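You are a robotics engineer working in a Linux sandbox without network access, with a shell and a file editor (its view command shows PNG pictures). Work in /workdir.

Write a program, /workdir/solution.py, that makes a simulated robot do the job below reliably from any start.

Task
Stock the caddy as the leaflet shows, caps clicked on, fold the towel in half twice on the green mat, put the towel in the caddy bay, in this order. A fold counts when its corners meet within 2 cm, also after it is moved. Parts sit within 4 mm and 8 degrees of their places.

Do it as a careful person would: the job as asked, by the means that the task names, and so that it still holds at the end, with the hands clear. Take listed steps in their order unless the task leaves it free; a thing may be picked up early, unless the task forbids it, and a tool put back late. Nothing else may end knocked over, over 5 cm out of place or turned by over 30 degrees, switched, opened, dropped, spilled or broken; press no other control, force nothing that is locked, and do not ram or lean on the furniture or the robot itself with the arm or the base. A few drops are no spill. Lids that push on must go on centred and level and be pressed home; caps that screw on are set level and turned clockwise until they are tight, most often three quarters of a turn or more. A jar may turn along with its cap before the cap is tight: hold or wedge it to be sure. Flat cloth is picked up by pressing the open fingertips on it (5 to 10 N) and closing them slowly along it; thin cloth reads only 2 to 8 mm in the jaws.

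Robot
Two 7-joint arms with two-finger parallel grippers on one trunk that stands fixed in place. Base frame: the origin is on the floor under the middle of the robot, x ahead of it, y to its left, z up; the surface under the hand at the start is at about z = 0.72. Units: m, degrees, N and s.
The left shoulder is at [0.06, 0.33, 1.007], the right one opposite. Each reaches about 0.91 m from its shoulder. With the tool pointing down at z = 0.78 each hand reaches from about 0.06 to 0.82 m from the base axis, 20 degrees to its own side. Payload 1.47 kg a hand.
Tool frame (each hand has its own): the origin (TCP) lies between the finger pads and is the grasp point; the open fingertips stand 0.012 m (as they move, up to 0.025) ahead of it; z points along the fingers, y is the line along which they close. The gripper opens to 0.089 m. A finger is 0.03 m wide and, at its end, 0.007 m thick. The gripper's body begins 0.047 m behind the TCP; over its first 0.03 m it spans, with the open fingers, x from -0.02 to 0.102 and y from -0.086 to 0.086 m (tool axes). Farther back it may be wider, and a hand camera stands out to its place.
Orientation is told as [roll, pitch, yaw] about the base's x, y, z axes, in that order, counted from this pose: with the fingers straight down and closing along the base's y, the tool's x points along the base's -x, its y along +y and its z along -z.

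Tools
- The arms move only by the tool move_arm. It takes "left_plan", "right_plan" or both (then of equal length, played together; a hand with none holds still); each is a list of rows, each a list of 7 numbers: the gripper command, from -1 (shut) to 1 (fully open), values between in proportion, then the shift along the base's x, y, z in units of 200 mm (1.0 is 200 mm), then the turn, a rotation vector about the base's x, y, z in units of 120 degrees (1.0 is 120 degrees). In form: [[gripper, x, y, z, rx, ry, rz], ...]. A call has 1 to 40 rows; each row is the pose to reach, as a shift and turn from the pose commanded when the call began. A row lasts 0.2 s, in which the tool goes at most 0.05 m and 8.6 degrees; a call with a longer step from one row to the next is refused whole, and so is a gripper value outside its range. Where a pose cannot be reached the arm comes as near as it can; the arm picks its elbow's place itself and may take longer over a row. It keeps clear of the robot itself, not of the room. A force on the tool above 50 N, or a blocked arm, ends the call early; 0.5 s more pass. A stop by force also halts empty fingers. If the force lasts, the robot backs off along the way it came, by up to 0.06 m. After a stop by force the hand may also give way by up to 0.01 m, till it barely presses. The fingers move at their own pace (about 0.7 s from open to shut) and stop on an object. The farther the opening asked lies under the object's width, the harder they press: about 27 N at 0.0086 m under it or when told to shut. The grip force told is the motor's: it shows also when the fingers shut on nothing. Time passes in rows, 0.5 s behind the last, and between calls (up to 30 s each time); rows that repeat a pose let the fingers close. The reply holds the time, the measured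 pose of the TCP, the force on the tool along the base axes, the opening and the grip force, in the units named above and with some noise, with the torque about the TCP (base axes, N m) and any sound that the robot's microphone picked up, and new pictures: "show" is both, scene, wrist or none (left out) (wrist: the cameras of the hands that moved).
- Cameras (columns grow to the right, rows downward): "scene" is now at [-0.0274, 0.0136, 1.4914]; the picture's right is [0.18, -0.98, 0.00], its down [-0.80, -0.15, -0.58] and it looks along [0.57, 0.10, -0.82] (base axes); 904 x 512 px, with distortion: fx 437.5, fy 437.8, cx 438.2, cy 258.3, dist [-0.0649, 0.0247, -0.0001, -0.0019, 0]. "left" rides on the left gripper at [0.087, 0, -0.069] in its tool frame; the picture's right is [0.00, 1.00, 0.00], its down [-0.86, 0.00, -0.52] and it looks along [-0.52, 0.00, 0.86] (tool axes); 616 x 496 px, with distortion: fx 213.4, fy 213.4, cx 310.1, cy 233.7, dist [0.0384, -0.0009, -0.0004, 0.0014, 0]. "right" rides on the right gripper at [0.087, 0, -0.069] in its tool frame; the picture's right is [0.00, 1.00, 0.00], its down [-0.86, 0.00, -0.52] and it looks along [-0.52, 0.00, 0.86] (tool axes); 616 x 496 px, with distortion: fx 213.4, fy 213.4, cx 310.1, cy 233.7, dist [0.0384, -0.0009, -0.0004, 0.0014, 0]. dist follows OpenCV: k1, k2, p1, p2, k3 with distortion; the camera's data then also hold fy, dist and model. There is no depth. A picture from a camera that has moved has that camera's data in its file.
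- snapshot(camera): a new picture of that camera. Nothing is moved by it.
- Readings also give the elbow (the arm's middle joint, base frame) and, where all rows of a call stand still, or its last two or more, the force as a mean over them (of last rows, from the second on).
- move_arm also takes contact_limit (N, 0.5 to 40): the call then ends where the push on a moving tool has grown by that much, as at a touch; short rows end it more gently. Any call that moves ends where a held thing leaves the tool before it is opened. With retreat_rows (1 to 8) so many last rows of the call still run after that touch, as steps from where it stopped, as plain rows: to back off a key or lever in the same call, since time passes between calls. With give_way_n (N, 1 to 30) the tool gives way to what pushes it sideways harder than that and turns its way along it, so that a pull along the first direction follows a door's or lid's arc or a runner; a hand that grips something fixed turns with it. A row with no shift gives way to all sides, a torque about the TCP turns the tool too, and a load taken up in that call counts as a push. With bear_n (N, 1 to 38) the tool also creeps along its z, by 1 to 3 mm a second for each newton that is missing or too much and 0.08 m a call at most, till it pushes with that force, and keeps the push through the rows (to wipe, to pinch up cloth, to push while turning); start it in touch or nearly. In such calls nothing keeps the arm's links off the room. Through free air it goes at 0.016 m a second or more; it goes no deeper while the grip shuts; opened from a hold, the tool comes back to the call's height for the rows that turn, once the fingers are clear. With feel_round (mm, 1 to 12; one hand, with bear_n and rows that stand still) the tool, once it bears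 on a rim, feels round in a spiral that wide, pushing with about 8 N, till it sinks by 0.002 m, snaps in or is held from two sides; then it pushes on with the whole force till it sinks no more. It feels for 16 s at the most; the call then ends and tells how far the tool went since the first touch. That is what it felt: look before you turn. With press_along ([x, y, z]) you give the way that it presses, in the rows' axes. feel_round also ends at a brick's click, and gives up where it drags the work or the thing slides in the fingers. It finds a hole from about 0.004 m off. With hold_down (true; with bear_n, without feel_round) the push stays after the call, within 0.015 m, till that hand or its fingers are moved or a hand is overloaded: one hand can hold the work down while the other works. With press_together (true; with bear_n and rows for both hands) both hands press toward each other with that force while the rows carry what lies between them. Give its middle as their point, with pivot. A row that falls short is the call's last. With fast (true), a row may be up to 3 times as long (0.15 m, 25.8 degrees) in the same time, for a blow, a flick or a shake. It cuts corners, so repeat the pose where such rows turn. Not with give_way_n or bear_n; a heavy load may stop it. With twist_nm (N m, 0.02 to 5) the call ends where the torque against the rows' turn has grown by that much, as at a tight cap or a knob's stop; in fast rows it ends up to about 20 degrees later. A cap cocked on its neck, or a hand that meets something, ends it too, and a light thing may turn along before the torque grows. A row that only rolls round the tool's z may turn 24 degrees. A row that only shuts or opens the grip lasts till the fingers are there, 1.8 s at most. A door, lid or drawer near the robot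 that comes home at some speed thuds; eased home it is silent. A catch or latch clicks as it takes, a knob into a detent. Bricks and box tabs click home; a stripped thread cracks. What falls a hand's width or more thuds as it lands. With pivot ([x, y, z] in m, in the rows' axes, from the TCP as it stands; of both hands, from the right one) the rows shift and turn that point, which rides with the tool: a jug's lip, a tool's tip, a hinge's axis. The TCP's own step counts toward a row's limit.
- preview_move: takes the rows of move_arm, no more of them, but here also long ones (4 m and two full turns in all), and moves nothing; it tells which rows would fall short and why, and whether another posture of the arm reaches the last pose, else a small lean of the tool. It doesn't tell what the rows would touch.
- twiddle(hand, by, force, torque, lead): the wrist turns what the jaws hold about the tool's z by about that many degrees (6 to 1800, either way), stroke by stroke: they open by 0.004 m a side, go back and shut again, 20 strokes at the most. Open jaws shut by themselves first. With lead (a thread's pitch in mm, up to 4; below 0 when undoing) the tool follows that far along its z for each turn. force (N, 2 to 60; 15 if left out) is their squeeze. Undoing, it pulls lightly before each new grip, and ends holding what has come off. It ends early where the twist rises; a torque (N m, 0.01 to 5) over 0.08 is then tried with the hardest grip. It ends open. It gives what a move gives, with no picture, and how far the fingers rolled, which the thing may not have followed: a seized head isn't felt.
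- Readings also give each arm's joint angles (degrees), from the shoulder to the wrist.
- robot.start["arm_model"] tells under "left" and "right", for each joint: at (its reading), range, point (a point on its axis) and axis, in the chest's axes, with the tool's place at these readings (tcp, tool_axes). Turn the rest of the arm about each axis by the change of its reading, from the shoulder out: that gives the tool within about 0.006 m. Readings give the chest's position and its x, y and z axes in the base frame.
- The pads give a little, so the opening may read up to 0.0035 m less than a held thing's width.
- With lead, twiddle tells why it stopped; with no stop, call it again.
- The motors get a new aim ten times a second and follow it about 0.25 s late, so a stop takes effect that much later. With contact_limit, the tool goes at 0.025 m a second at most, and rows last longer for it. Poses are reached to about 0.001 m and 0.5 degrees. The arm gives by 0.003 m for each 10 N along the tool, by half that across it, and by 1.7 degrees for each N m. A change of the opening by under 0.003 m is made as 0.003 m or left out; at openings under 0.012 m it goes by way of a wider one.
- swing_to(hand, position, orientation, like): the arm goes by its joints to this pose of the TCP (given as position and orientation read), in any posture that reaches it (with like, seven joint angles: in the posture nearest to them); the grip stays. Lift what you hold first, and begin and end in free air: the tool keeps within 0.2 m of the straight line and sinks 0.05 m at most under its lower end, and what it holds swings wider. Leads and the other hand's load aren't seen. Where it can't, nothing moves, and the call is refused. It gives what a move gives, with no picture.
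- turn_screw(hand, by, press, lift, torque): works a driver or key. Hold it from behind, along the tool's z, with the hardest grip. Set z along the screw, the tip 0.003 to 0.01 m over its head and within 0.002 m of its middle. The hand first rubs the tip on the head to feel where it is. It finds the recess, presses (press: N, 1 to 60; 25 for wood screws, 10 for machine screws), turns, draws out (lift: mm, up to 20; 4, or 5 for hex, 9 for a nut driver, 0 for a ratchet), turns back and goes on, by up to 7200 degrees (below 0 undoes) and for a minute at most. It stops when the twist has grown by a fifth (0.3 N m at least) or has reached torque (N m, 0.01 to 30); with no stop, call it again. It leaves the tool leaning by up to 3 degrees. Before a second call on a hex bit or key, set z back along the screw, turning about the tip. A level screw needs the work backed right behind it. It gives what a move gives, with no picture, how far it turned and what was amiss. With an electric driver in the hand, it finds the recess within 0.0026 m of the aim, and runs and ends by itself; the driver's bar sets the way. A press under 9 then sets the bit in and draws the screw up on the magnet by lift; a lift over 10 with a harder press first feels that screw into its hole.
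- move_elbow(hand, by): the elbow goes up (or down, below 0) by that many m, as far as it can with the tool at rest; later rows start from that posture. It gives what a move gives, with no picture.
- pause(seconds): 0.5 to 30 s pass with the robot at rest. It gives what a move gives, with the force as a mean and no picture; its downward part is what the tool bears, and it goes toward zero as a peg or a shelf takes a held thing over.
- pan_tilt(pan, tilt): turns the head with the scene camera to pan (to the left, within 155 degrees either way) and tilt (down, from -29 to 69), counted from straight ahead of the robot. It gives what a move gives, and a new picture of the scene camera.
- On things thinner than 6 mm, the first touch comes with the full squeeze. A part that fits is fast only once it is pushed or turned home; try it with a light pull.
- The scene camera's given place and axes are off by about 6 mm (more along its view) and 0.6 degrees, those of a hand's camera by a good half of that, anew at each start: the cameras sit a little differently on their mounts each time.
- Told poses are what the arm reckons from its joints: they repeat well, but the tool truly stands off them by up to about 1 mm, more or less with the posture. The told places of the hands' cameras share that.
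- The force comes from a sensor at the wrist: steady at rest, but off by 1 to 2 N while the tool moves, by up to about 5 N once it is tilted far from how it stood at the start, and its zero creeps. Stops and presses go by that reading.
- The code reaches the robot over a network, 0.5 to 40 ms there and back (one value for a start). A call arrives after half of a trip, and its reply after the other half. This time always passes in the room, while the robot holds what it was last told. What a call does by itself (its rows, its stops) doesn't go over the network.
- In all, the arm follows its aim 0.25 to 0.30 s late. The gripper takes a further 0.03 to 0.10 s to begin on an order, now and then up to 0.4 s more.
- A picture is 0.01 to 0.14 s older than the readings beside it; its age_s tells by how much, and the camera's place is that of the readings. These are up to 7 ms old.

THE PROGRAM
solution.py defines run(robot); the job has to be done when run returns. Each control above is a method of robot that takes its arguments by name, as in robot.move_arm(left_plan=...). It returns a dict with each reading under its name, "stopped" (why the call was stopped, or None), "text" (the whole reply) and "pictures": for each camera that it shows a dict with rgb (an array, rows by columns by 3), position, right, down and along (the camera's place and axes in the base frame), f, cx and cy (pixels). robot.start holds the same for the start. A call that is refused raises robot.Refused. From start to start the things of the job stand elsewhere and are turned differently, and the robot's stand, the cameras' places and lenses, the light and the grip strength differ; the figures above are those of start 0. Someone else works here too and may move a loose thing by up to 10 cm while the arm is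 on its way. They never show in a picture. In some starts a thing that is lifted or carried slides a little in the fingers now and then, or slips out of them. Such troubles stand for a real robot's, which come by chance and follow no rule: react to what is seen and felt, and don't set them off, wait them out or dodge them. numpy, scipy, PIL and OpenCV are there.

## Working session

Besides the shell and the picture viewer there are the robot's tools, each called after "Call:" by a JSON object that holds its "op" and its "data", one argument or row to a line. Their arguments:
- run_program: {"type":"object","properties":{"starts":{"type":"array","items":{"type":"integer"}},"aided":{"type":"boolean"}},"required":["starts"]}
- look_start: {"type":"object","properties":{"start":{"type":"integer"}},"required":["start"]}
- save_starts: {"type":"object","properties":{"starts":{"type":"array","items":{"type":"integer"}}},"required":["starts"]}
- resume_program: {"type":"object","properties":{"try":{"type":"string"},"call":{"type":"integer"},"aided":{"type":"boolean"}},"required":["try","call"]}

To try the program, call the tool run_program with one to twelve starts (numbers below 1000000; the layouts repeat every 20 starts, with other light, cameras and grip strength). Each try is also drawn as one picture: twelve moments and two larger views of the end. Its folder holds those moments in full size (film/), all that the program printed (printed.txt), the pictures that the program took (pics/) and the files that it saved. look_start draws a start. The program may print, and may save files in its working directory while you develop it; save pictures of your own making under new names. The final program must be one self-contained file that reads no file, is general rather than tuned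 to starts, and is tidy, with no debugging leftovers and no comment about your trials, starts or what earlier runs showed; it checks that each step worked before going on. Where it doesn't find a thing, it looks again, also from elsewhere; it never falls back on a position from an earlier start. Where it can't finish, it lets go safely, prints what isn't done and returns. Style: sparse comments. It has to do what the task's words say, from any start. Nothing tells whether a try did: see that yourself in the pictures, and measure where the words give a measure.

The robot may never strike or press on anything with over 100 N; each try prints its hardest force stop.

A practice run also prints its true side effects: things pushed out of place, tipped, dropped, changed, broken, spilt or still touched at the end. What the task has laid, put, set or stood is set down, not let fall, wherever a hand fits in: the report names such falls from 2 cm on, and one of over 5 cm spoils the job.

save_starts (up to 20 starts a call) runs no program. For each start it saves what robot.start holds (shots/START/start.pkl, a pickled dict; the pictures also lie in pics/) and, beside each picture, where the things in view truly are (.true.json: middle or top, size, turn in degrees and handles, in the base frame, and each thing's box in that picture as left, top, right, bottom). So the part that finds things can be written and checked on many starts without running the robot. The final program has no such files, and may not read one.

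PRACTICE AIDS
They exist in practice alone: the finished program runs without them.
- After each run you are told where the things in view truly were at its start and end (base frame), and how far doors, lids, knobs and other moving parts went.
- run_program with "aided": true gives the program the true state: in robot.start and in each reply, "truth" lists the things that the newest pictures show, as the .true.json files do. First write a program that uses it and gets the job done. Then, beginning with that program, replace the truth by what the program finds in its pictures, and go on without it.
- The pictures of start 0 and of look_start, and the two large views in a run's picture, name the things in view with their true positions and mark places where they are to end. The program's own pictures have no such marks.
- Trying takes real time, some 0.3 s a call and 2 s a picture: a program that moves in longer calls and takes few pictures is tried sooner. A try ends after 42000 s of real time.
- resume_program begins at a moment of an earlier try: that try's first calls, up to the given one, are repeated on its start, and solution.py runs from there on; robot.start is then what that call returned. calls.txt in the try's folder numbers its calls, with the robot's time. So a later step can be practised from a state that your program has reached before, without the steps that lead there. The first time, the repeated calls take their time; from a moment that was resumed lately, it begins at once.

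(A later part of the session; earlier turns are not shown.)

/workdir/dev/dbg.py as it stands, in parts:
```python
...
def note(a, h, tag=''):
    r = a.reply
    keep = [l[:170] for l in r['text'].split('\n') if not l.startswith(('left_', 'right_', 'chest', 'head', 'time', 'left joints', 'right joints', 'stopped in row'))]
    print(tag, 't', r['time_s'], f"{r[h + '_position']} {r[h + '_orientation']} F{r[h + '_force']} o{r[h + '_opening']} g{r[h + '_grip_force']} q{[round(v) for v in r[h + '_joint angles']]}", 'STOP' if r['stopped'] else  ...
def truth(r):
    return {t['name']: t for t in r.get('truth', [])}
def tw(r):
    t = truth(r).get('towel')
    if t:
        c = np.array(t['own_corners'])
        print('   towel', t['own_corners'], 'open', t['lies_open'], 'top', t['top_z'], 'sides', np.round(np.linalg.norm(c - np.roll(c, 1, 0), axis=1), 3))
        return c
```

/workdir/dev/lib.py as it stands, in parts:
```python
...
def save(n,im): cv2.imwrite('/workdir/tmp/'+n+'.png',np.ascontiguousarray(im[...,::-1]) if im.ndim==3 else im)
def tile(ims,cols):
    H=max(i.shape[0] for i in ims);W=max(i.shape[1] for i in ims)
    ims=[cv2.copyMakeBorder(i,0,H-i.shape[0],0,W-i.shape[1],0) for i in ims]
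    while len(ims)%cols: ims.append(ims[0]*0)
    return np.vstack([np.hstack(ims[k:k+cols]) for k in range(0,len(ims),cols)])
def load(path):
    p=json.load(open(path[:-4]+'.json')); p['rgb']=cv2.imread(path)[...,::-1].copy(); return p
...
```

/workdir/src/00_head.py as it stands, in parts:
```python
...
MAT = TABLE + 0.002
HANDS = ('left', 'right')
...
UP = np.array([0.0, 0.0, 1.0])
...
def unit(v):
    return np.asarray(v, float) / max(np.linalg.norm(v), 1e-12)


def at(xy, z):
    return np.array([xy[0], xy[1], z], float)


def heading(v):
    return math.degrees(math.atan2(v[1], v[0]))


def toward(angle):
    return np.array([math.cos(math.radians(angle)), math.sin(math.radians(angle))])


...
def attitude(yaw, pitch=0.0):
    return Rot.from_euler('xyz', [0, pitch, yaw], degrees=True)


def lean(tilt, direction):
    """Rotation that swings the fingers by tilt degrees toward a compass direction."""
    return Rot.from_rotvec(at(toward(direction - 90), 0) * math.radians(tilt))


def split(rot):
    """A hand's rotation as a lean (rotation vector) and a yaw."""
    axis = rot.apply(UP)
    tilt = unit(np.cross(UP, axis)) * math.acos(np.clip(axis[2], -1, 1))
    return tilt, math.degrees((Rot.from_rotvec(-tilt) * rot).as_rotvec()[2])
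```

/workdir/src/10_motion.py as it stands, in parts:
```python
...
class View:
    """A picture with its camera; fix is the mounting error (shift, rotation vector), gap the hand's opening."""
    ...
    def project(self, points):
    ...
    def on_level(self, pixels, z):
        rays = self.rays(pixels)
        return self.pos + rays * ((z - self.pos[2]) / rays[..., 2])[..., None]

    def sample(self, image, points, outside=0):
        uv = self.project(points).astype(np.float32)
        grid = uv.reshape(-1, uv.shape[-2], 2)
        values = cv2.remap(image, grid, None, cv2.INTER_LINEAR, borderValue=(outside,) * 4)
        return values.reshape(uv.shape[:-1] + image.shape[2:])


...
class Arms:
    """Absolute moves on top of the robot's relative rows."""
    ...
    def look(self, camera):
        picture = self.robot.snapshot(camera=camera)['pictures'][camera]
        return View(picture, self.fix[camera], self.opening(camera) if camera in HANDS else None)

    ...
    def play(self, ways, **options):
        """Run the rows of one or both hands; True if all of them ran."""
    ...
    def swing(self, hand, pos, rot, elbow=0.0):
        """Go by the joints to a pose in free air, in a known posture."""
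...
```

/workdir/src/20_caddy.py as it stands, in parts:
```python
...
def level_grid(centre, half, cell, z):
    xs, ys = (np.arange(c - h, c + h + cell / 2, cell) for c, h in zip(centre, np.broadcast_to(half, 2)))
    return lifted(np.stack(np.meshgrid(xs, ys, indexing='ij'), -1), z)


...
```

```bash
cd /workdir; cat dev/lib.py dev/dbg.py dev/mk.sh dev/e5.py dev/t_parts.py dev/sheet.py; head -c 5000 tmp/all.txt
```

```text
import glob,pickle,json,sys,os,time,re
for _f in sorted(glob.glob('/workdir/src/[0-8]*.py')): exec(compile(open(_f).read(),_f,'exec'))
def save(n,im): cv2.imwrite('/workdir/tmp/'+n+'.png',np.ascontiguousarray(im[...,::-1]) if im.ndim==3 else im)
def tile(ims,cols):
    H=max(i.shape[0] for i in ims);W=max(i.shape[1] for i in ims)
    ims=[cv2.copyMakeBorder(i,0,H-i.shape[0],0,W-i.shape[1],0) for i in ims]
    while len(ims)%cols: ims.append(ims[0]*0)
    return np.vstack([np.hstack(ims[k:k+cols]) for k in range(0,len(ims),cols)])
def load(path):
    p=json.load(open(path[:-4]+'.json')); p['rgb']=cv2.imread(path)[...,::-1].copy(); return p
def runs(prefix): return sorted(glob.glob(f'/workdir/runs/{prefix}_start*'),key=lambda d:int(d.split('start')[-1]))
NAMES={'air duster can':'can','wipes pot':'pot','blue spray bottle':'blue bottle','green spray bottle':'green bottle','swab tube':'swab tube','keyboard brush':'brush','label remover bottle':'remover','blue spray cap':'blue cap','green spray cap':'green cap','red spray cap':'red cap','teal pot lid':'lid'}

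# ---- dev only
import pickle, time
def note(a, h, tag=''):
    r = a.reply
    keep = [l[:170] for l in r['text'].split('\n') if not l.startswith(('left_', 'right_', 'chest', 'head', 'time', 'left joints', 'right joints', 'stopped in row'))]
    print(tag, 't', r['time_s'], f"{r[h + '_position']} {r[h + '_orientation']} F{r[h + '_force']} o{r[h + '_opening']} g{r[h + '_grip_force']} q{[round(v) for v in r[h + '_joint angles']]}", 'STOP' if r['stopped'] else '', keep or '')
def truth(r):
    return {t['name']: t for t in r.get('truth', [])}
def tw(r):
    t = truth(r).get('towel')
    if t:
        c = np.array(t['own_corners'])
        print('   towel', t['own_corners'], 'open', t['lies_open'], 'top', t['top_z'], 'sides', np.round(np.linalg.norm(c - np.roll(c, 1, 0), axis=1), 3))
        return c
#!/bin/bash
cd /workdir; cat "$@" > solution.py; python3 -m py_compile solution.py

def run(robot):
    a = Arms(robot)
    rng = np.random.default_rng(int(robot.start['left_position'][0] * 1e4))
    out = []
    T = truth(robot.start)
    def shot(tag, cam='right'):
        r = robot.snapshot(camera=cam); T.update(truth(r))
        out.append((tag, r['pictures'][cam], a.pose('right')[0], a.pose('right')[1].as_matrix(), a.opening('right')))
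    a.swing('left', np.array([0.3, 0.55, 1.05]), attitude(180), -20)
    a.swing('right', np.array([0.3, -0.55, 1.05]), attitude(-180), -20)
    shot('scene', 'scene')
    c = T['cleaning caddy']; o = np.array(c['centre'][:2]); Q = turn2(c['yaw'] + 90)
    mid = o + Q @ [0, -0.105]
    mid[0] = min(mid[0], 0.70)
    for yaw, z, d in ((-180, 0.92, -0.03), (-90, 0.85, -0.02), (-30, 0.92, 0.0), (-280, 0.86, -0.02)):
        p = at(mid + [d, 0], z)
        if yaw == -180: a.swing('right', p + [0, 0, 0.08], attitude(yaw))
        if z > 0.9: 
            a.move('right', at(a.aim['right'][0], z))
        else:
            a.move('right', at(p, 0.92), attitude(yaw))
        ok = a.move('right', p, attitude(yaw))
        if not ok: note(a, 'right')
        shot('caddy')
    a.move('right', at(a.aim['right'][0], 0.95))
    for dy, yaw, dx in ((0.13, -225, -0.22), (-0.02, -180, -0.27), (-0.17, -135, -0.22)):
        if not a.move('right', at(o + [dx, dy], 0.95), attitude(yaw)): note(a, 'right')
        shot('parts')
    names = [n for n in T if n not in ('towel', 'green mat', 'caddy bay', 'leaflet', 'cleaning caddy')]
    for n in names:
        t = T[n]; p = np.array(t['centre'][:2])
        top = max(T[m]['foot_top_z'][1] - (0.03 if m != n else -0.01) for m in names if np.linalg.norm(np.array(T[m]['centre'][:2]) - p) < 0.14)
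        R = attitude(rng.uniform(-290, -70))
        a.move('right', at(p, 0.93), R, gap=t['size'][0] + 0.016)
        a.move('right', at(p, max(top + 0.065, 0.80)))
        shot(n)
        a.move('right', at(p, 0.93))
    pickle.dump((out, T), open('data.pkl', 'wb'))
    print(robot.pause(seconds=0.5)['time_s'])
from lib import *
fixes=pickle.load(open('/workdir/tmp/fixes.pkl','rb')); INV={v:k for k,v in NAMES.items()}
for d in runs('007'):
    out,T=pickle.load(open(d+'/data.pkl','rb')); fix,xy,yaw=fixes[d]; c=Caddy(*xy,yaw)
    grid=level_grid(((0.25+xy[0]+0.16)/2,xy[1]),((xy[0]+0.16-0.25)/2,0.35),0.005,TABLE)
    spots=grid.reshape(-1,3)[:,:2]; spots=spots[(np.abs(c.local(spots))>CADDY_HALF+0.008).any(1)]
    wood=level_grid(xy+[-0.05,0],(0.25,0.22),0.005,TABLE)
    t=time.time(); vs=[paint(View(o[1],fix,o[4]),wood) for o in out if o[0] in('caddy','parts')][3:]
    found={}; line=''
    for n in SHAPES:
        b,l=find_standing(vs,n,spots,list(found.values()))
        if b is None: line+=f' {n}:NONE'; continue
        found[n]=b; e=np.linalg.norm(b.foot[:2]-T[INV[n]]['centre'][:2])*1000
        line+=f' {n[:7]}:{e:.1f}/{l:.2f}'
    print(d[-7:],round(time.time()-t,1),line); line=''
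    for o in out[8:]:
        n=NAMES[o[0]]; v=paint(View(o[1],fix,o[4]),wood); oth=[b for m,b in found.items() if m!=n]
        b,q=settle([v],Body(n,at(T[o[0]]['centre'],TABLE)+[0.002,-0.003,0]),oth,0.007); l,px=likeness([v],b,oth)
        line+=f' {n[:7]}:{np.linalg.norm(b.foot[:2]-T[o[0]]["centre"][:2])*1000:.1f}/{q:.2f}/{l:.2f}'
    print('   close',line)
#!/usr/bin/env python3
# usage: sheet.py rundir cols scale pattern [out]   (pattern: regex on file names)
import sys,glob,re,os,cv2,numpy as np
d,cols,sc,pat=sys.argv[1],int(sys.argv[2]),float(sys.argv[3]),sys.argv[4]
if not os.path.isdir(d): d=sorted(glob.glob(f'/workdir/runs/{d}*'))[-1]
fs=[f for f in sorted(glob.glob(d+'/pics/*.png')+glob.glob(d+'/*.png')+glob.glob(d+'/*.jpg')) if re.search(pat,os.path.basename(f))]
ims=[]
for f in fs:
    im=cv2.imread(f); n=os.path.basename(f)[:-4]
    if n.endswith('scene') and im.shape[1]==904: im=im[:496,150:766]
    im=cv2.resize(im,None,fx=sc,fy=sc,interpolation=cv2.INTER_AREA if sc<1 else cv2.INTER_CUBIC)
    cv2.putText(im,n,(4,16),0,0.55,(0,0,255),2); ims.append(im)
H=max(i.shape[0] for i in ims);W=max(i.shape[1] for i in ims)
ims=[cv2.copyMakeBorder(i,0,H-i.shape[0],0,W-i.shape[1],0) for i in ims]
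while len(ims)%cols: ims.append(ims[0]*0)
cv2.imwrite(sys.argv[5] if len(sys.argv)>5 else '/workdir/tmp/a.png',np.vstack([np.hstack(ims[k:k+cols]) for k in range(0,len(ims),cols)]))
print(d,len(fs))
== 0 [0.4079, 0.2188, 1.0485] [0.4497, -0.1094, 0.9884] [10.4, 54.6] [0.0001, -0.0001, 1.0071]
   cleaning caddy [0.64, -0.042, 0.738] [0.35, 0.232, 0.036] -91.0
   air duster can [0.457, 0.109, 0.8] [0.052, 0.052, 0.161] 
   wipes pot [0.469, -0.127, 0.761] [0.05, 0.05, 0.082] 
   blue spray bottle [0.367, 0.034, 0.772] [0.038, 0.038, 0.104] 
   green spray bottle [0.481, 0.011, 0.772] [0.038, 0.038, 0.104] 
   swab tube [0.387, 0.1, 0.759] [0.029, 0.029, 0.078] 
   keyboard brush [0.346, -0.156, 0.76] [0.026, 0.026, 0.08] 
   label remover bottle [0.323, 0.108, 0.757] [0.028, 0.028, 0.075] 
   blue spray cap [0.344, -0.104, 0.733] [0.027, 0.027, 0.027] 
   green spray cap [0.372, -0.278, 0.733] [0.027, 0.027, 0.027] 
   red spray cap [0.436, -0.066, 0.733] [0.027, 0.027, 0.027] 
   teal pot lid [0.408, -0.209, 0.728] [0.05, 0.05, 0.017] 
   towel [0.52, 0.37, 0.741] [[0.562, 0.407, 0.723], [0.575, 0.302, 0.741], [0.547, 0.266, 0.723], [0.405, 0.326, 0.723]] 0.792 0.25
   green mat [0.56, 0.35, 0.722] [0.396, 0.456] -90.0
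   caddy bay [0.64, 0.028, 0.725] [0.2, 0.222] -91.0
== 1 [0.4199, 0.1927, 1.0362] [0.4062, -0.2218, 1.0258] [11.5, 54.7] [0.0001, -0.0001, 1.0071]
   cleaning caddy [0.688, -0.146, 0.738] [0.35, 0.232, 0.036] -92.0
   air duster can [0.489, 0.053, 0.8] [0.052, 0.052, 0.161] 
   wipes pot [0.478, -0.197, 0.761] [0.05, 0.05, 0.082] 
   blue spray bottle [0.466, -0.106, 0.772] [0.038, 0.038, 0.104] 
   green spray bottle [0.515, -0.035, 0.772] [0.038, 0.038, 0.104] 
   swab tube [0.454, -0.033, 0.759] [0.029, 0.029, 0.078] 
   keyboard brush [0.376, -0.101, 0.76] [0.026, 0.026, 0.08] 
   label remover bottle [0.381, 0.051, 0.757] [0.028, 0.028, 0.075] 
   blue spray cap [0.405, -0.231, 0.733] [0.027, 0.027, 0.027] 
   green spray cap [0.384, -0.161, 0.733] [0.027, 0.027, 0.027] 
   red spray cap [0.402, -0.306, 0.733] [0.027, 0.027, 0.027] 
   teal pot lid [0.52, -0.3, 0.728] [0.05, 0.05, 0.017] 
   towel [0.614, 0.317, 0.738] [[0.626, 0.364, 0.723], [0.71, 0.255, 0.723], [0.718, 0.245, 0.723], [0.47, 0.278, 0.723]] 0.775 0.31
   green mat [0.61, 0.3, 0.722] [0.396, 0.456] -90.0
   caddy bay [0.69, -0.076, 0.725] [0.2, 0.222] -92.0
== 2 [0.4471, 0.1208, 0.9853] [0.4178, -0.1995, 1.0329] [1.8, 55.0] [-0.0, -0.0, 1.0069]
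   cleaning caddy [0.645, -0.17, 0.738] [0.35, 0.232, 0.036] -88.0
   air duster can [0.42, 0.004, 0.8] [0.052, 0.052, 0.161] 
   wipes pot [0.436, -0.22, 0.761] [0.05, 0.05, 0.082] 
   blue spray bottle [0.393, -0.152, 0.772] [0.038, 0.038, 0.104] 
   green spray bottle [0.479, -0.127, 0.772] [0.038, 0.038, 0.104] 
   swab tube [0.351, -0.301, 0.759] [0.029, 0.029, 0.078] 
   keyboard brush [0.384, -0.356, 0.76] [0.026, 0.026, 0.08] 
   label remover bottle [0.39, -0.065, 0.757] [0.028, 0.028, 0.075] 
   blue spray cap [0.34, -0.101, 0.733] [0.027, 0.027, 0.027] 
   green spray cap [0.37, -0.242, 0.733] [0.027, 0.027, 0.027] 
   red spray cap [0.327, -0.353, 0.733] [0.027, 0.027, 0.027] 
   teal pot lid [0.472, -0.326, 0.728] [0.05, 0.05, 0.017] 
   towel [0.505, 0.295, 0.74] [[0.535, 0.346, 0.723], [0.598, 0.261, 0.76], [0.581, 0.204, 0.723], [0.371, 0.29, 0.723]] 0.776 0.3
   green mat [0.56, 0.25, 0.722] [0.396, 0.456] -90.0
   caddy bay [0.643, -0.1, 0.725] [0.2, 0.222] -88.0
== 3 [0.3877, 0.0559, 1.0626] [0.3933, -0.2431, 1.0733] [4.0, 55.1] [-0.0, -0.0001, 1.007]
   cleaning caddy [0.641, -0.196, 0.738] [0.35, 0.232, 0.036] -93.0
   air duster can [0.468, -0.001, 0.8] [0.052, 0.052, 0.161] 
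   wipes pot [0.439, -0.258, 0.761] [0.05, 0.05, 0.082] 
   blue spray bottle [0.473, -0.161, 0.772] [0.038, 0.038, 0.104] 
   green spray bottle [0.407, -0.075, 0.772] [0.038, 0.038, 0.104] 
   swab tube [0.347, -0.109, 0.759] [0.029, 0.029, 0.078] 
   keyboard brush [0.395, -0.354, 0.76] [0.026, 0.026, 0.08] 
   label remover bottle [0.465, -0.101, 0.757] [0.028, 0.028, 0.075] 
   blue spray cap [0.333, -0.241, 0.733] [0.027, 0.027, 0.027] 
   green spray cap [0.455, -0.341, 0.733] [0.027, 0.027, 0.027] 
   red spray cap [0.407, -0.164, 0.733] [0.027, 0.027, 0.027] 
   teal pot lid [0.332, -0.345, 0.728] [0.05, 0.05, 0.017] 
   towel [0.565, 0.224, 0.74] [[0.59, 0.273, 0.723], [0.652, 0.198, 0.754], [0.633, 0.128, 0.723], [0.428, 0.217, 0.723]] 0.776 0.29
   green mat [0.56, 0.25, 0.722] [0.396, 0.456] -90.0
   caddy bay [0.645, -0.126, 0.725] [0.2, 0.222] -93.0
== 4 [0.4291, 0.1728, 1.0073] [0.416, -0.2039, 1.0215] [14.3, 56.1] [0.0001, 0.0, 1.007]
   cleaning caddy [0.712, -0.107, 0.738] [0.35, 0.232, 0.036] -90.0
   air duster can [0.504, 0.025, 0.8] [0.052, 0.052, 0.161] 
   wipes pot [0.51, -0.196, 0.761] [0.05, 0.05, 0.082] 
   blue spray bottle [0.426, -0.161, 0.772] [0.038, 0.038, 0.104] 
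   green spray bottle [0.491, -0.116, 0.772] [0.038, 0.038, 0.104] 
   swab tube [0.429, 0.027, 0.759] [0.029, 0.029, 0.078] 
   keyboard brush [0.558, -0.055, 0.76] [0.026, 0.026, 0.08] 
   label remover bottle [0.433, -0.075, 0.757] [0.028, 0.028, 0.075] 
   blue spray cap [0.378, 0.045
```

View /workdir/start0/pics/000_scene.png

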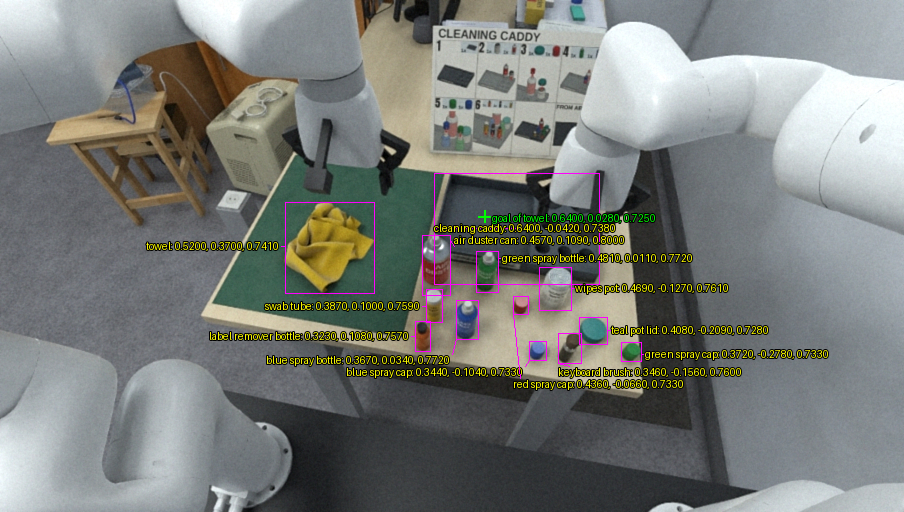

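```bash
cd /workdir; ls shots/0 shots/0/pics; python3 -c "
import json,glob
for f in glob.glob('shots/0/pics/*scene*.true.json'):
    print(json.dumps(json.load(open(f)))[:6000])
"; cat dev/cl.py dev/e3.py
```

```text
shots/0:
pics
start.pkl

shots/0/pics:
000_left.json
000_left.png
000_left.true.json
000_right.json
000_right.png
000_right.true.json
000_scene.json
000_scene.png
000_scene.true.json
{"time_s": 0.0, "things": [{"name": "cleaning caddy", "centre": [0.64, -0.042, 0.738], "size": [0.35, 0.232, 0.036], "yaw": -91.0, "tilt": 0, "foot_top_z": [0.72, 0.756], "box": [434, 173, 599, 284]}, {"name": "air duster can", "centre": [0.457, 0.109, 0.8], "size": [0.052, 0.052, 0.161], "yaw": -141.0, "tilt": 0, "foot_top_z": [0.72, 0.881], "box": [422, 235, 450, 295]}, {"name": "wipes pot", "centre": [0.469, -0.127, 0.761], "size": [0.05, 0.05, 0.082], "yaw": 5.0, "tilt": 0, "foot_top_z": [0.72, 0.802], "box": [539, 267, 571, 310]}, {"name": "blue spray bottle", "centre": [0.367, 0.034, 0.772], "size": [0.038, 0.038, 0.104], "yaw": 158.0, "tilt": 0, "foot_top_z": [0.72, 0.824], "box": [456, 300, 478, 339]}, {"name": "green spray bottle", "centre": [0.481, 0.011, 0.772], "size": [0.038, 0.038, 0.104], "yaw": -17.0, "tilt": 0, "foot_top_z": [0.72, 0.824], "box": [476, 251, 498, 292]}, {"name": "swab tube", "centre": [0.387, 0.1, 0.759], "size": [0.029, 0.029, 0.078], "yaw": 162.0, "tilt": 0, "foot_top_z": [0.72, 0.798], "box": [426, 289, 442, 322]}, {"name": "keyboard brush", "centre": [0.346, -0.156, 0.76], "size": [0.026, 0.026, 0.08], "yaw": -71.0, "tilt": 0, "foot_top_z": [0.72, 0.8], "box": [558, 333, 581, 363]}, {"name": "label remover bottle", "centre": [0.323, 0.108, 0.757], "size": [0.028, 0.028, 0.075], "yaw": -101.0, "tilt": 0, "foot_top_z": [0.72, 0.795], "box": [415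, 321, 430, 351]}, {"name": "blue spray cap", "centre": [0.344, -0.104, 0.733], "size": [0.027, 0.027, 0.027], "yaw": 50.0, "tilt": 0, "foot_top_z": [0.72, 0.747], "box": [529, 341, 546, 360]}, {"name": "green spray cap", "centre": [0.372, -0.278, 0.733], "size": [0.027, 0.027, 0.027], "yaw": -128.0, "tilt": 0, "foot_top_z": [0.72, 0.747], "box": [621, 342, 641, 361]}, {"name": "red spray cap", "centre": [0.436, -0.066, 0.733], "size": [0.027, 0.027, 0.027], "yaw": -24.0, "tilt": 0, "foot_top_z": [0.72, 0.747], "box": [513, 296, 528, 314]}, {"name": "teal pot lid", "centre": [0.408, -0.209, 0.728], "size": [0.05, 0.05, 0.017], "yaw": 98.0, "tilt": 0, "foot_top_z": [0.72, 0.737], "box": [579, 317, 607, 344]}, {"name": "towel", "centre": [0.52, 0.37, 0.741], "corners": [[0.618, 0.389, 0.724], [0.45, 0.434, 0.725], [0.394, 0.327, 0.743], [0.547, 0.266, 0.723]], "top_z": 0.792, "own_corners": [[0.562, 0.407, 0.723], [0.575, 0.302, 0.741], [0.547, 0.266, 0.723], [0.405, 0.326, 0.723]], "lies_open": 0.25, "box": [285, 202, 374, 293]}, {"name": "green mat", "top": [0.56, 0.35, 0.722], "size": [0.396, 0.456], "yaw": -90.0}, {"name": "caddy bay", "top": [0.64, 0.028, 0.725], "size": [0.2, 0.222], "yaw": -91.0}]}

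def yawp(yaw, tilt=0, heading=0):
    ax = np.array([math.sin(math.radians(heading)), -math.cos(math.radians(heading)), 0])
    return Rot.from_rotvec(ax * math.radians(tilt)) * rpy([0, 0, yaw])

def own(b, h='left'):
    r = b.r.snapshot(camera='scene')
    tw(r)
    return np.array(towel(r)['own_corners'])

def pinch(b, spots, w0=0.035, force=7, n=3, show='wrist'):
    tip = lambda R: R.apply([0, 0, -0.022])
    b.play({h: b.line(h, np.r_[p[:2], 0.79] - tip(R), R, G(w0)) for h, (p, R) in spots.items()})
    b.play({h: b.line(h, np.r_[p[:2], 0.737] - tip(R), R, G(w0)) for h, (p, R) in spots.items()})
    for h, (p, R) in spots.items():
        r = b.go(h, np.r_[p[:2], 0.705] - tip(R), n=6, contact_limit=4)
    r = b.play({h: [(*b.cmd[h], G(w0))] * 3 for h in spots}, bear_n=force)
    r = b.play({h: [(*b.cmd[h], G(w)) for w in list(np.linspace(w0, 0, n)) + [0]] for h in spots}, bear_n=force, show=show)
    for h in spots:
        hb(r, h, 'pinch ' + h)
    return all(r[h + '_opening'] > 0.001 for h in spots)

def both(b, pl, pr, Rl=None, Rr=None, step=0.04, **kw):
    n = max(len(b.line('left', pl, Rl, step=step)), len(b.line('right', pr, Rr, step=step)))
    return b.play({'left': b.line('left', pl, Rl, n=n), 'right': b.line('right', pr, Rr, n=n)}, **kw)

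def run(robot):
    b = Bot(robot)
    r = b.go('left', [0.56, 0.12, 1.2], rpy([0, 0, 0]))
    r = b.go('left', [0.56, 0.12, 1.155])
    r = b.play({'left': [(np.array([0.56, 0.12 + 0.40 * math.sin(a), 0.76 + 0.39 * math.cos(a) ** 1.3]), rpy([0, 0, 0]), -1) for a in np.linspace(0.08, math.pi / 2 - 1e-3, 20)]}, show='both'); hb(r, 'left', 'laid')
    c = own(b)
    d = (c[2] - c[0])[:2]; d /= np.linalg.norm(d)
    pinch(b, {'right': (c[0][:2] + d * 0.025, rpy([0, 0, -90]))})
    r = both(b, [0.6, 0.42, 1.05], [0.6, 0.10, 1.05], Rr=yawp(-90, 25, 45), show='both'); tw(r)
    for s in (0.35, 0.37, 0.38, 0.39, 0.40, 0.41):
        r = both(b, [0.6, 0.26 + s / 2, 1.05], [0.6, 0.26 - s / 2, 1.05]); 
        r = b.last = robot.pause(seconds=0.5); print(s, r['left_force'], r['right_force'], r['left_opening'], r['right_opening'])
        if r['right_force'][1] - r['left_force'][1] > 4: break
    own(b)
```

```bash
cd /workdir; python3 - <<'E'
import json,glob,numpy as np
for s in range(20):
    T={t['name']:t for t in json.load(open(f'shots/{s}/pics/000_scene.true.json'))['things']}
    m=T['green mat']; c=T['cleaning caddy']; t=T['towel']; b=T['caddy bay']
    print(s,'mat',m['top'][:2],m['size'],'caddy',c['centre'][:2],c['yaw'],'bay',b['top'][:2],'towel',np.round(np.array(t['centre'][:2])-m['top'][:2],2),t['top_z'],t['lies_open'])
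E
cd dev; python3 - <<'E'
from lib import *
ims=[]
for s in range(20):
    p=load(f'/workdir/shots/{s}/pics/000_scene.png'); T={t['name']:t for t in json.load(open(f'/workdir/shots/{s}/pics/000_scene.true.json'))['things']}
    v=View(p); t=T['towel']; g=level_grid(t['centre'][:2],0.17,0.00125,0.735)[::-1,::-1]
    im=v.sample(p['rgb'],g).copy()
    for k,c in enumerate(t['own_corners']):
        q=v.on_level(v.project(np.array(c)),0.735); ij=(g[0,0,:2]-q[:2])/0.00125
        cv2.circle(im,(int(ij[1]),int(ij[0])),3,(255,0,0) if c[2]<0.73 else (0,0,255),-1)
    cv2.putText(im,str(s),(4,16),0,0.55,(255,255,255),2); ims.append(im)
save('a',tile(ims,5))
E
```

```text
0 mat [0.56, 0.35] [0.396, 0.456] caddy [0.64, -0.042] -91.0 bay [0.64, 0.028] towel [-0.04  0.02] 0.792 0.25
1 mat [0.61, 0.3] [0.396, 0.456] caddy [0.688, -0.146] -92.0 bay [0.69, -0.076] towel [0.   0.02] 0.775 0.31
2 mat [0.56, 0.25] [0.396, 0.456] caddy [0.645, -0.17] -88.0 bay [0.643, -0.1] towel [-0.06  0.04] 0.776 0.3
3 mat [0.56, 0.25] [0.396, 0.456] caddy [0.641, -0.196] -93.0 bay [0.645, -0.126] towel [ 0.   -0.03] 0.776 0.29
4 mat [0.61, 0.3] [0.396, 0.456] caddy [0.712, -0.107] -90.0 bay [0.712, -0.037] towel [0.01 0.03] 0.777 0.3
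5 mat [0.61, 0.25] [0.396, 0.456] caddy [0.7, -0.185] -89.0 bay [0.699, -0.115] towel [ 0.01 -0.02] 0.778 0.32
6 mat [0.66, 0.15] [0.396, 0.456] caddy [0.735, -0.253] -86.0 bay [0.729, -0.184] towel [-0.03 -0.05] 0.779 0.29
7 mat [0.61, 0.25] [0.396, 0.456] caddy [0.694, -0.186] -93.0 bay [0.698, -0.116] towel [-0.02  0.02] 0.775 0.29
8 mat [0.56, 0.25] [0.396, 0.456] caddy [0.638, -0.165] -88.0 bay [0.635, -0.095] towel [-0.06 -0.02] 0.779 0.31Traceback (most recent call last):
  File "<stdin>", line 4, in <module>
KeyError: 'green mat'
```

View /workdir/tmp/a.png

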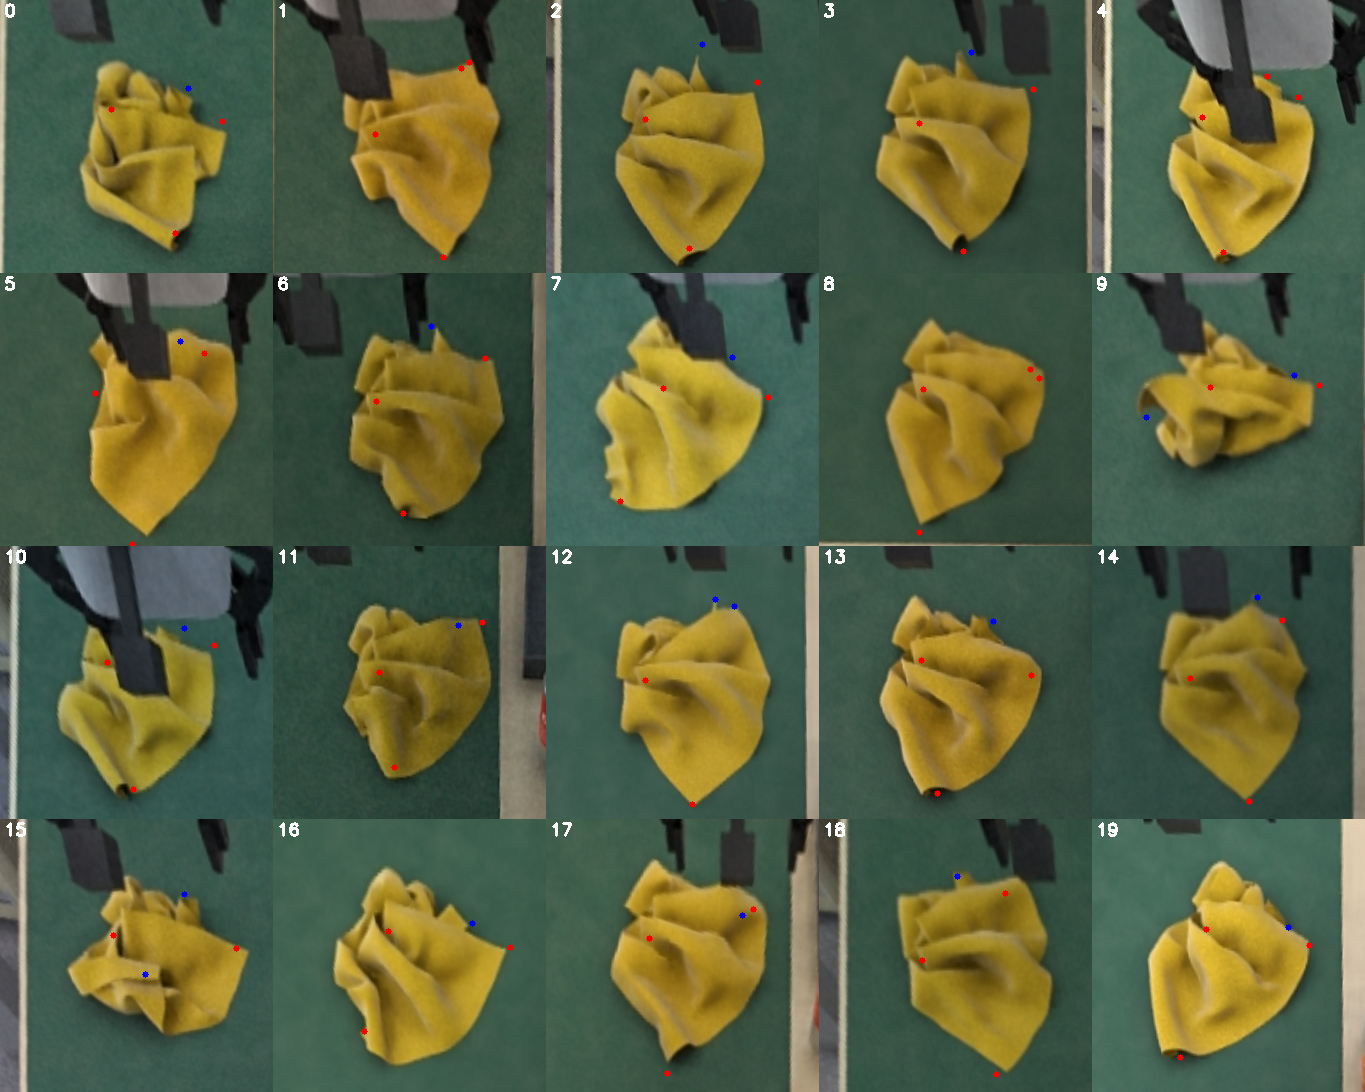

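```bash
cd /workdir; python3 - <<'E'
import json,glob,numpy as np
for s in range(20):
    T={}
    for f in glob.glob(f'shots/{s}/pics/*.true.json'): T.update({t['name']:t for t in json.load(open(f))['things']})
    m=T.get('green mat',{'top':[0,0]}); c=T['cleaning caddy']; t=T['towel']; b=T.get('caddy bay',{'top':[0,0]})
    print(s,'mat',m['top'][:2],'caddy',c['centre'][:2],c['yaw'],'bay',b['top'][:2],'towel',t['centre'][:2])
E
cat runs/005_start2/printed.txt | cut -c1-260 | tail -30; cat runs/004_start2/calls.txt | cut -c1-150
```

```text
0 mat [0.56, 0.35] caddy [0.64, -0.042] -91.0 bay [0.64, 0.028] towel [0.52, 0.37]
1 mat [0.61, 0.3] caddy [0.688, -0.146] -92.0 bay [0.69, -0.076] towel [0.614, 0.317]
2 mat [0.56, 0.25] caddy [0.645, -0.17] -88.0 bay [0.643, -0.1] towel [0.505, 0.295]
3 mat [0.56, 0.25] caddy [0.641, -0.196] -93.0 bay [0.645, -0.126] towel [0.565, 0.224]
4 mat [0.61, 0.3] caddy [0.712, -0.107] -90.0 bay [0.712, -0.037] towel [0.621, 0.333]
5 mat [0.61, 0.25] caddy [0.7, -0.185] -89.0 bay [0.699, -0.115] towel [0.615, 0.231]
6 mat [0.66, 0.15] caddy [0.735, -0.253] -86.0 bay [0.729, -0.184] towel [0.63, 0.098]
7 mat [0.61, 0.25] caddy [0.694, -0.186] -93.0 bay [0.698, -0.116] towel [0.593, 0.273]
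8 mat [0.56, 0.25] caddy [0.638, -0.165] -88.0 bay [0.635, -0.095] towel [0.502, 0.231]
9 mat [0, 0] caddy [0.631, -0.169] 88.0 bay [0.629, -0.239] towel [0.544, 0.229]
10 mat [0.66, 0.3] caddy [0.755, -0.104] -89.0 bay [0.753, -0.034] towel [0.651, 0.348]
11 mat [0.56, 0.2] caddy [0.648, -0.208] -92.0 bay [0.65, -0.138] towel [0.527, 0.119]
12 mat [0.56, 0.25] caddy [0.65, -0.2] -85.0 bay [0.644, -0.13] towel [0.57, 0.203]
13 mat [0.56, 0.25] caddy [0.634, -0.146] -94.0 bay [0.639, -0.076] towel [0.499, 0.234]
14 mat [0, 0] caddy [0.702, -0.304] -87.0 bay [0.698, -0.234] towel [0.568, 0.113]
15 mat [0.56, 0.3] caddy [0.651, -0.126] -92.0 bay [0.655, -0.056] towel [0.565, 0.334]
16 mat [0.56, 0.25] caddy [0.655, -0.183] -89.0 bay [0.653, -0.113] towel [0.546, 0.236]
17 mat [0.56, 0.1] caddy [0.645, -0.307] -89.0 bay [0.644, -0.237] towel [0.571, 0.037]
18 mat [0.56, 0.25] caddy [0.634, -0.146] -91.0 bay [0.635, -0.076] towel [0.564, 0.293]
19 mat [0.56, 0.2] caddy [0.647, -0.253] -89.0 bay [0.646, -0.183] towel [0.548, 0.145]
laid t 21.0 [0.5568, 0.2915, 1.1009] [0.1, 0.1, 0.4] F[0.4, -0.2, 0.0] o0.0024 g8.3  ['left hand out of reach, approached as far as the arm can: row 6 (row 6: joint 3, 7 at its end (1 is at the shoulder); short by 0.012 m and 0.0 degrees']
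   towel [[0.601, 0.149, 0.723], [0.521, 0.254, 0.766], [0.587, 0.287, 1.072], [0.531, 0.255, 0.817]] open 0.1 top 1.081 sides [0.158 0.139 0.315 0.263]
pinch right t 31.6 [0.5925, 0.1647, 0.7544] [0.4, 0.4, -88.2] F[0.0, 0.1, 0.0] o0.0 g19.6  
   towel [[0.599, 0.173, 0.723], [0.528, 0.272, 0.761], [0.589, 0.293, 1.069], [0.538, 0.273, 0.813]] open 0.1 top 1.078 sides [0.148 0.128 0.315 0.262]
0.35 [0.1, 0.3, -0.1] [-0.1, 0.4, -0.2] 0.0024 0.0
0.37 [-0.1, 0.2, -0.1] [0.0, -0.1, 0.1] 0.0024 0.0
0.38 [0.0, 0.1, -0.3] [0.0, -0.2, 0.2] 0.0024 0.0
0.39 [0.2, 0.4, -0.6] [-0.1, 0.1, 0.1] 0.0024 0.0
0.4 [0.1, 0.4, 0.0] [-0.2, 0.4, 0.3] 0.0024 0.0
0.41 [0.2, 0.1, -0.4] [0.0, 0.1, 0.3] 0.0024 0.0
   towel [[0.597, 0.181, 0.724], [0.534, 0.308, 0.743], [0.603, 0.352, 1.049], [0.548, 0.313, 0.793]] open 0.12 top 1.057 sides [0.157 0.143 0.317 0.265]
1 1.4 s move_arm
2 3.3 s move_arm
3 4.2 s move_arm
4 5.6 s move_arm
5 6.7 s move_arm
6 13.4 s move_arm
7 14.4 s move_arm
8 17.0 s move_arm
9 20.5 s move_arm
10 22.6 s move_arm
11 24.7 s move_arm
12 26.9 s move_arm
13 28.4 s move_arm
14 29.5 s move_arm
15 34.1 s move_arm
16 35.3 s move_arm
17 36.6 s move_arm
18 41.7 s move_arm
```

```bash
cd /workdir; cat > src/50_cloth.py <<'E'


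# ---------------------------------------------------------------- handling cloth

PINCH_GAP = 0.035
TIP = 0.025


def tip_reach(gap):
    """How far the fingertips stand ahead of the TCP."""
    return math.sqrt(0.05 ** 2 - ((gap - 0.02) / 2) ** 2) - 0.0245


class Hands:
    """Moves of the fingertips; the hands lean outward as far as their reach needs."""

    def __init__(self, arms):
        self.arms = arms

    def tip(self, hand):
        pos, rot = self.arms.aim[hand]
        return pos - rot.apply(UP) * TIP

    def yaw(self, hand):
        side = self.arms.chain[hand].side
        return side * ((side * split(self.arms.aim[hand][1])[1] - 10) % 360 + 10)

    def facing(self, hand, direction, near=180):
        """The yaw nearest to near (mirrored for the right hand) at which a pinch's ridge runs along direction."""
        near *= self.arms.chain[hand].side
        return near + (direction - near + 90) % 180 - 90

    def pose(self, hand, tip, yaw):
        out = tip - self.arms.chain[hand].shoulder
        tilts = np.radians(np.arange(0, 56, 0.5))
        spans = np.hypot(np.linalg.norm(out[:2]) - 0.27 * np.sin(tilts), out[2] + 0.27 * np.cos(tilts))
        rot = lean(math.degrees(tilts[np.maximum(spans, 0.695).argmin()]), heading(out)) * attitude(yaw)
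        return tip + rot.apply(UP) * TIP, rot

    def go(self, ways, step=0.04, gap=None, **options):
        """Follow ways {hand: [(tip, yaw), ...]} of equal length together."""
        rows = {h: [] for h in ways}
        last = {h: (self.tip(h), self.yaw(h)) for h in ways}
        for goals in zip(*ways.values()):
            goals = {h: (np.array(tip, float), last[h][1] if yaw is None else yaw) for h, (tip, yaw) in zip(ways, goals)}
            count = max(math.ceil(np.linalg.norm(goals[h][0] - last[h][0]) / step - 1e-6) for h in ways) or 1
            before = {h: rows[h][-1][:2] if rows[h] else self.arms.aim[h] for h in ways}
            while True:
                legs = {h: [self.pose(h, *(a + (b - a) * t for a, b in zip(last[h], goals[h])))
                            for t in np.arange(1, count + 1) / count] for h in ways}
                if count > 60 or all(gentle(before[h], legs[h][1:], legs[h][0]) for h in ways):
                    break
                count += 1
            for h in ways:
                opening = self.arms.gap[h] if gap is None else gap
                rows[h] += [(*leg, opening) for leg in legs[h]]
            last = goals
        return self.arms.play(rows, **options)

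    def pinch(self, spots, gap=PINCH_GAP, force=7):
        """Pinch up cloth at spots {hand: (xy, yaw)} from just above them; returns the openings."""
        arms = self.arms
        self.go({h: [(at(xy, MAT + 0.05), yaw), (at(xy, MAT + 0.012), yaw)] for h, (xy, yaw) in spots.items()}, gap=gap)
        arms.play({h: [(*arms.aim[h], gap)] * 6 for h in spots}, bear_n=force, press_along=[0, 0, -1])
        arms.play({h: [(*arms.aim[h], g) for g in (gap * 0.66, gap * 0.33, 0, 0)] for h in spots},
                  bear_n=force, press_along=[0, 0, -1])
        return {h: arms.opening(h) for h in spots}

    def release(self, hands, gap=0.03):
        self.arms.play({h: [(*self.arms.aim[h], gap)] * 2 for h in hands})
        self.go({h: [(self.tip(h) + 0.06 * UP, None)] for h in hands}, step=0.02)


def gentle(start, rest, first):
    poses = [start, first, *rest]
    return all(np.linalg.norm(b[0] - a[0]) < 0.048 and (b[1] * a[1].inv()).magnitude() < math.radians(8)
               for a, b in zip(poses, poses[1:]))
E
cat > dev/e6.py <<'E'

def corners(a):
    r = a.robot.snapshot(camera='scene')
    return tw(r)

def park(a, h):
    s = a.chain[h].side
    a.swing(h, np.array([0.3, s * 0.55, 1.05]), attitude(180), -20)

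def lay_tip(H, h, spot, direction, length=0.40, rest=0.17):
    """hang, then lay the tip at spot while moving along direction"""
    d = toward(direction)
    H.go({h: [(at(H.tip(h), 0.95), None), (at(spot - 0.03 * d, MAT + length + 0.04), None)]})
    H.arms.robot.pause(seconds=1)
    corners(H.arms)
    way = [(at(spot + d * s, MAT + z), None) for s, z in ((0.0, length), (0.06, length - 0.03), (0.14, length - 0.08), (0.22, length - 0.15), (0.27, rest + 0.02))]
    H.go({h: way}, step=0.03)

def grab_corner(H, h, p, inward, inset=0.025):
    a = H.arms
    xy = p[:2] + unit(inward[:2]) * inset
    yaw = H.facing(h, heading(inward))
    H.go({h: [(at(xy, 0.90), yaw), (at(xy, 0.80), yaw)]}, gap=PINCH_GAP)
    a.look(h)
    o = H.pinch({h: (xy, yaw)})
    note(a, h, 'pinch')
    a.look(h)
    return o[h] > 0.001

def run(robot):
    a = Arms(robot); H = Hands(a)
    park(a, 'left'); park(a, 'right')
    r = robot.snapshot(camera='scene'); T = truth(r)
    mat = np.array(T['green mat']['top'][:2]); c = tw(r); mid = np.array(T['towel']['centre'])
    p = c[c[:, 0].argmin()]
    grab_corner(H, 'left', p, mid - p, 0.04)
    lay_tip(H, 'left', mat + [-0.14, -0.14], 60)
    c = corners(a)
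    k = np.linalg.norm(c - H.tip('left'), axis=1).argmax()
    a.swing('right', np.array([0.35, -0.1, 1.0]), attitude(180))
    grab_corner(H, 'right', c[k], H.tip('left') - c[k])
    x = mat[0] - 0.10; y = mat[1] - 0.03
    H.go({'left': [([x, y + 0.15, 1.0], 270), ([x, y + 0.17, 1.0], 270)], 'right': [([x, y - 0.12, 0.9], None), ([x, y - 0.17, 1.0], -270)]})
    for s in (0.34, 0.355, 0.365, 0.375, 0.385):
        H.go({'left': [([x, y + s / 2, 1.0], None)], 'right': [([x, y - s / 2, 1.0], None)]}, step=0.005)
        r = a.reply = robot.pause(seconds=0.5); print(s, r['left_force'], r['right_force'], r['left_opening'], r['right_opening'])
        if r['right_force'][1] - r['left_force'][1] > 4: break
    corners(a)
    H.go({h: [(at(H.tip(h) + [dx, 0, 0], MAT + z), None) for dx, z in ((-0.08, 0.24), (-0.06, 0.20), (0.0, 0.16), (0.08, 0.09), (0.14, 0.015))] for h in HANDS}, step=0.03)
    note(a, 'right', 'laid')
    corners(a); a.look('left'); a.look('right')
E
sed -i 's/^        return self.arms.play(rows, \*\*options)/        return self.arms.play(rows, **options)/' src/50_cloth.py
dev/mk.sh src/00_head.py src/10_motion.py src/50_cloth.py dev/dbg.py dev/e6.py
```

```text
(no output)
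```

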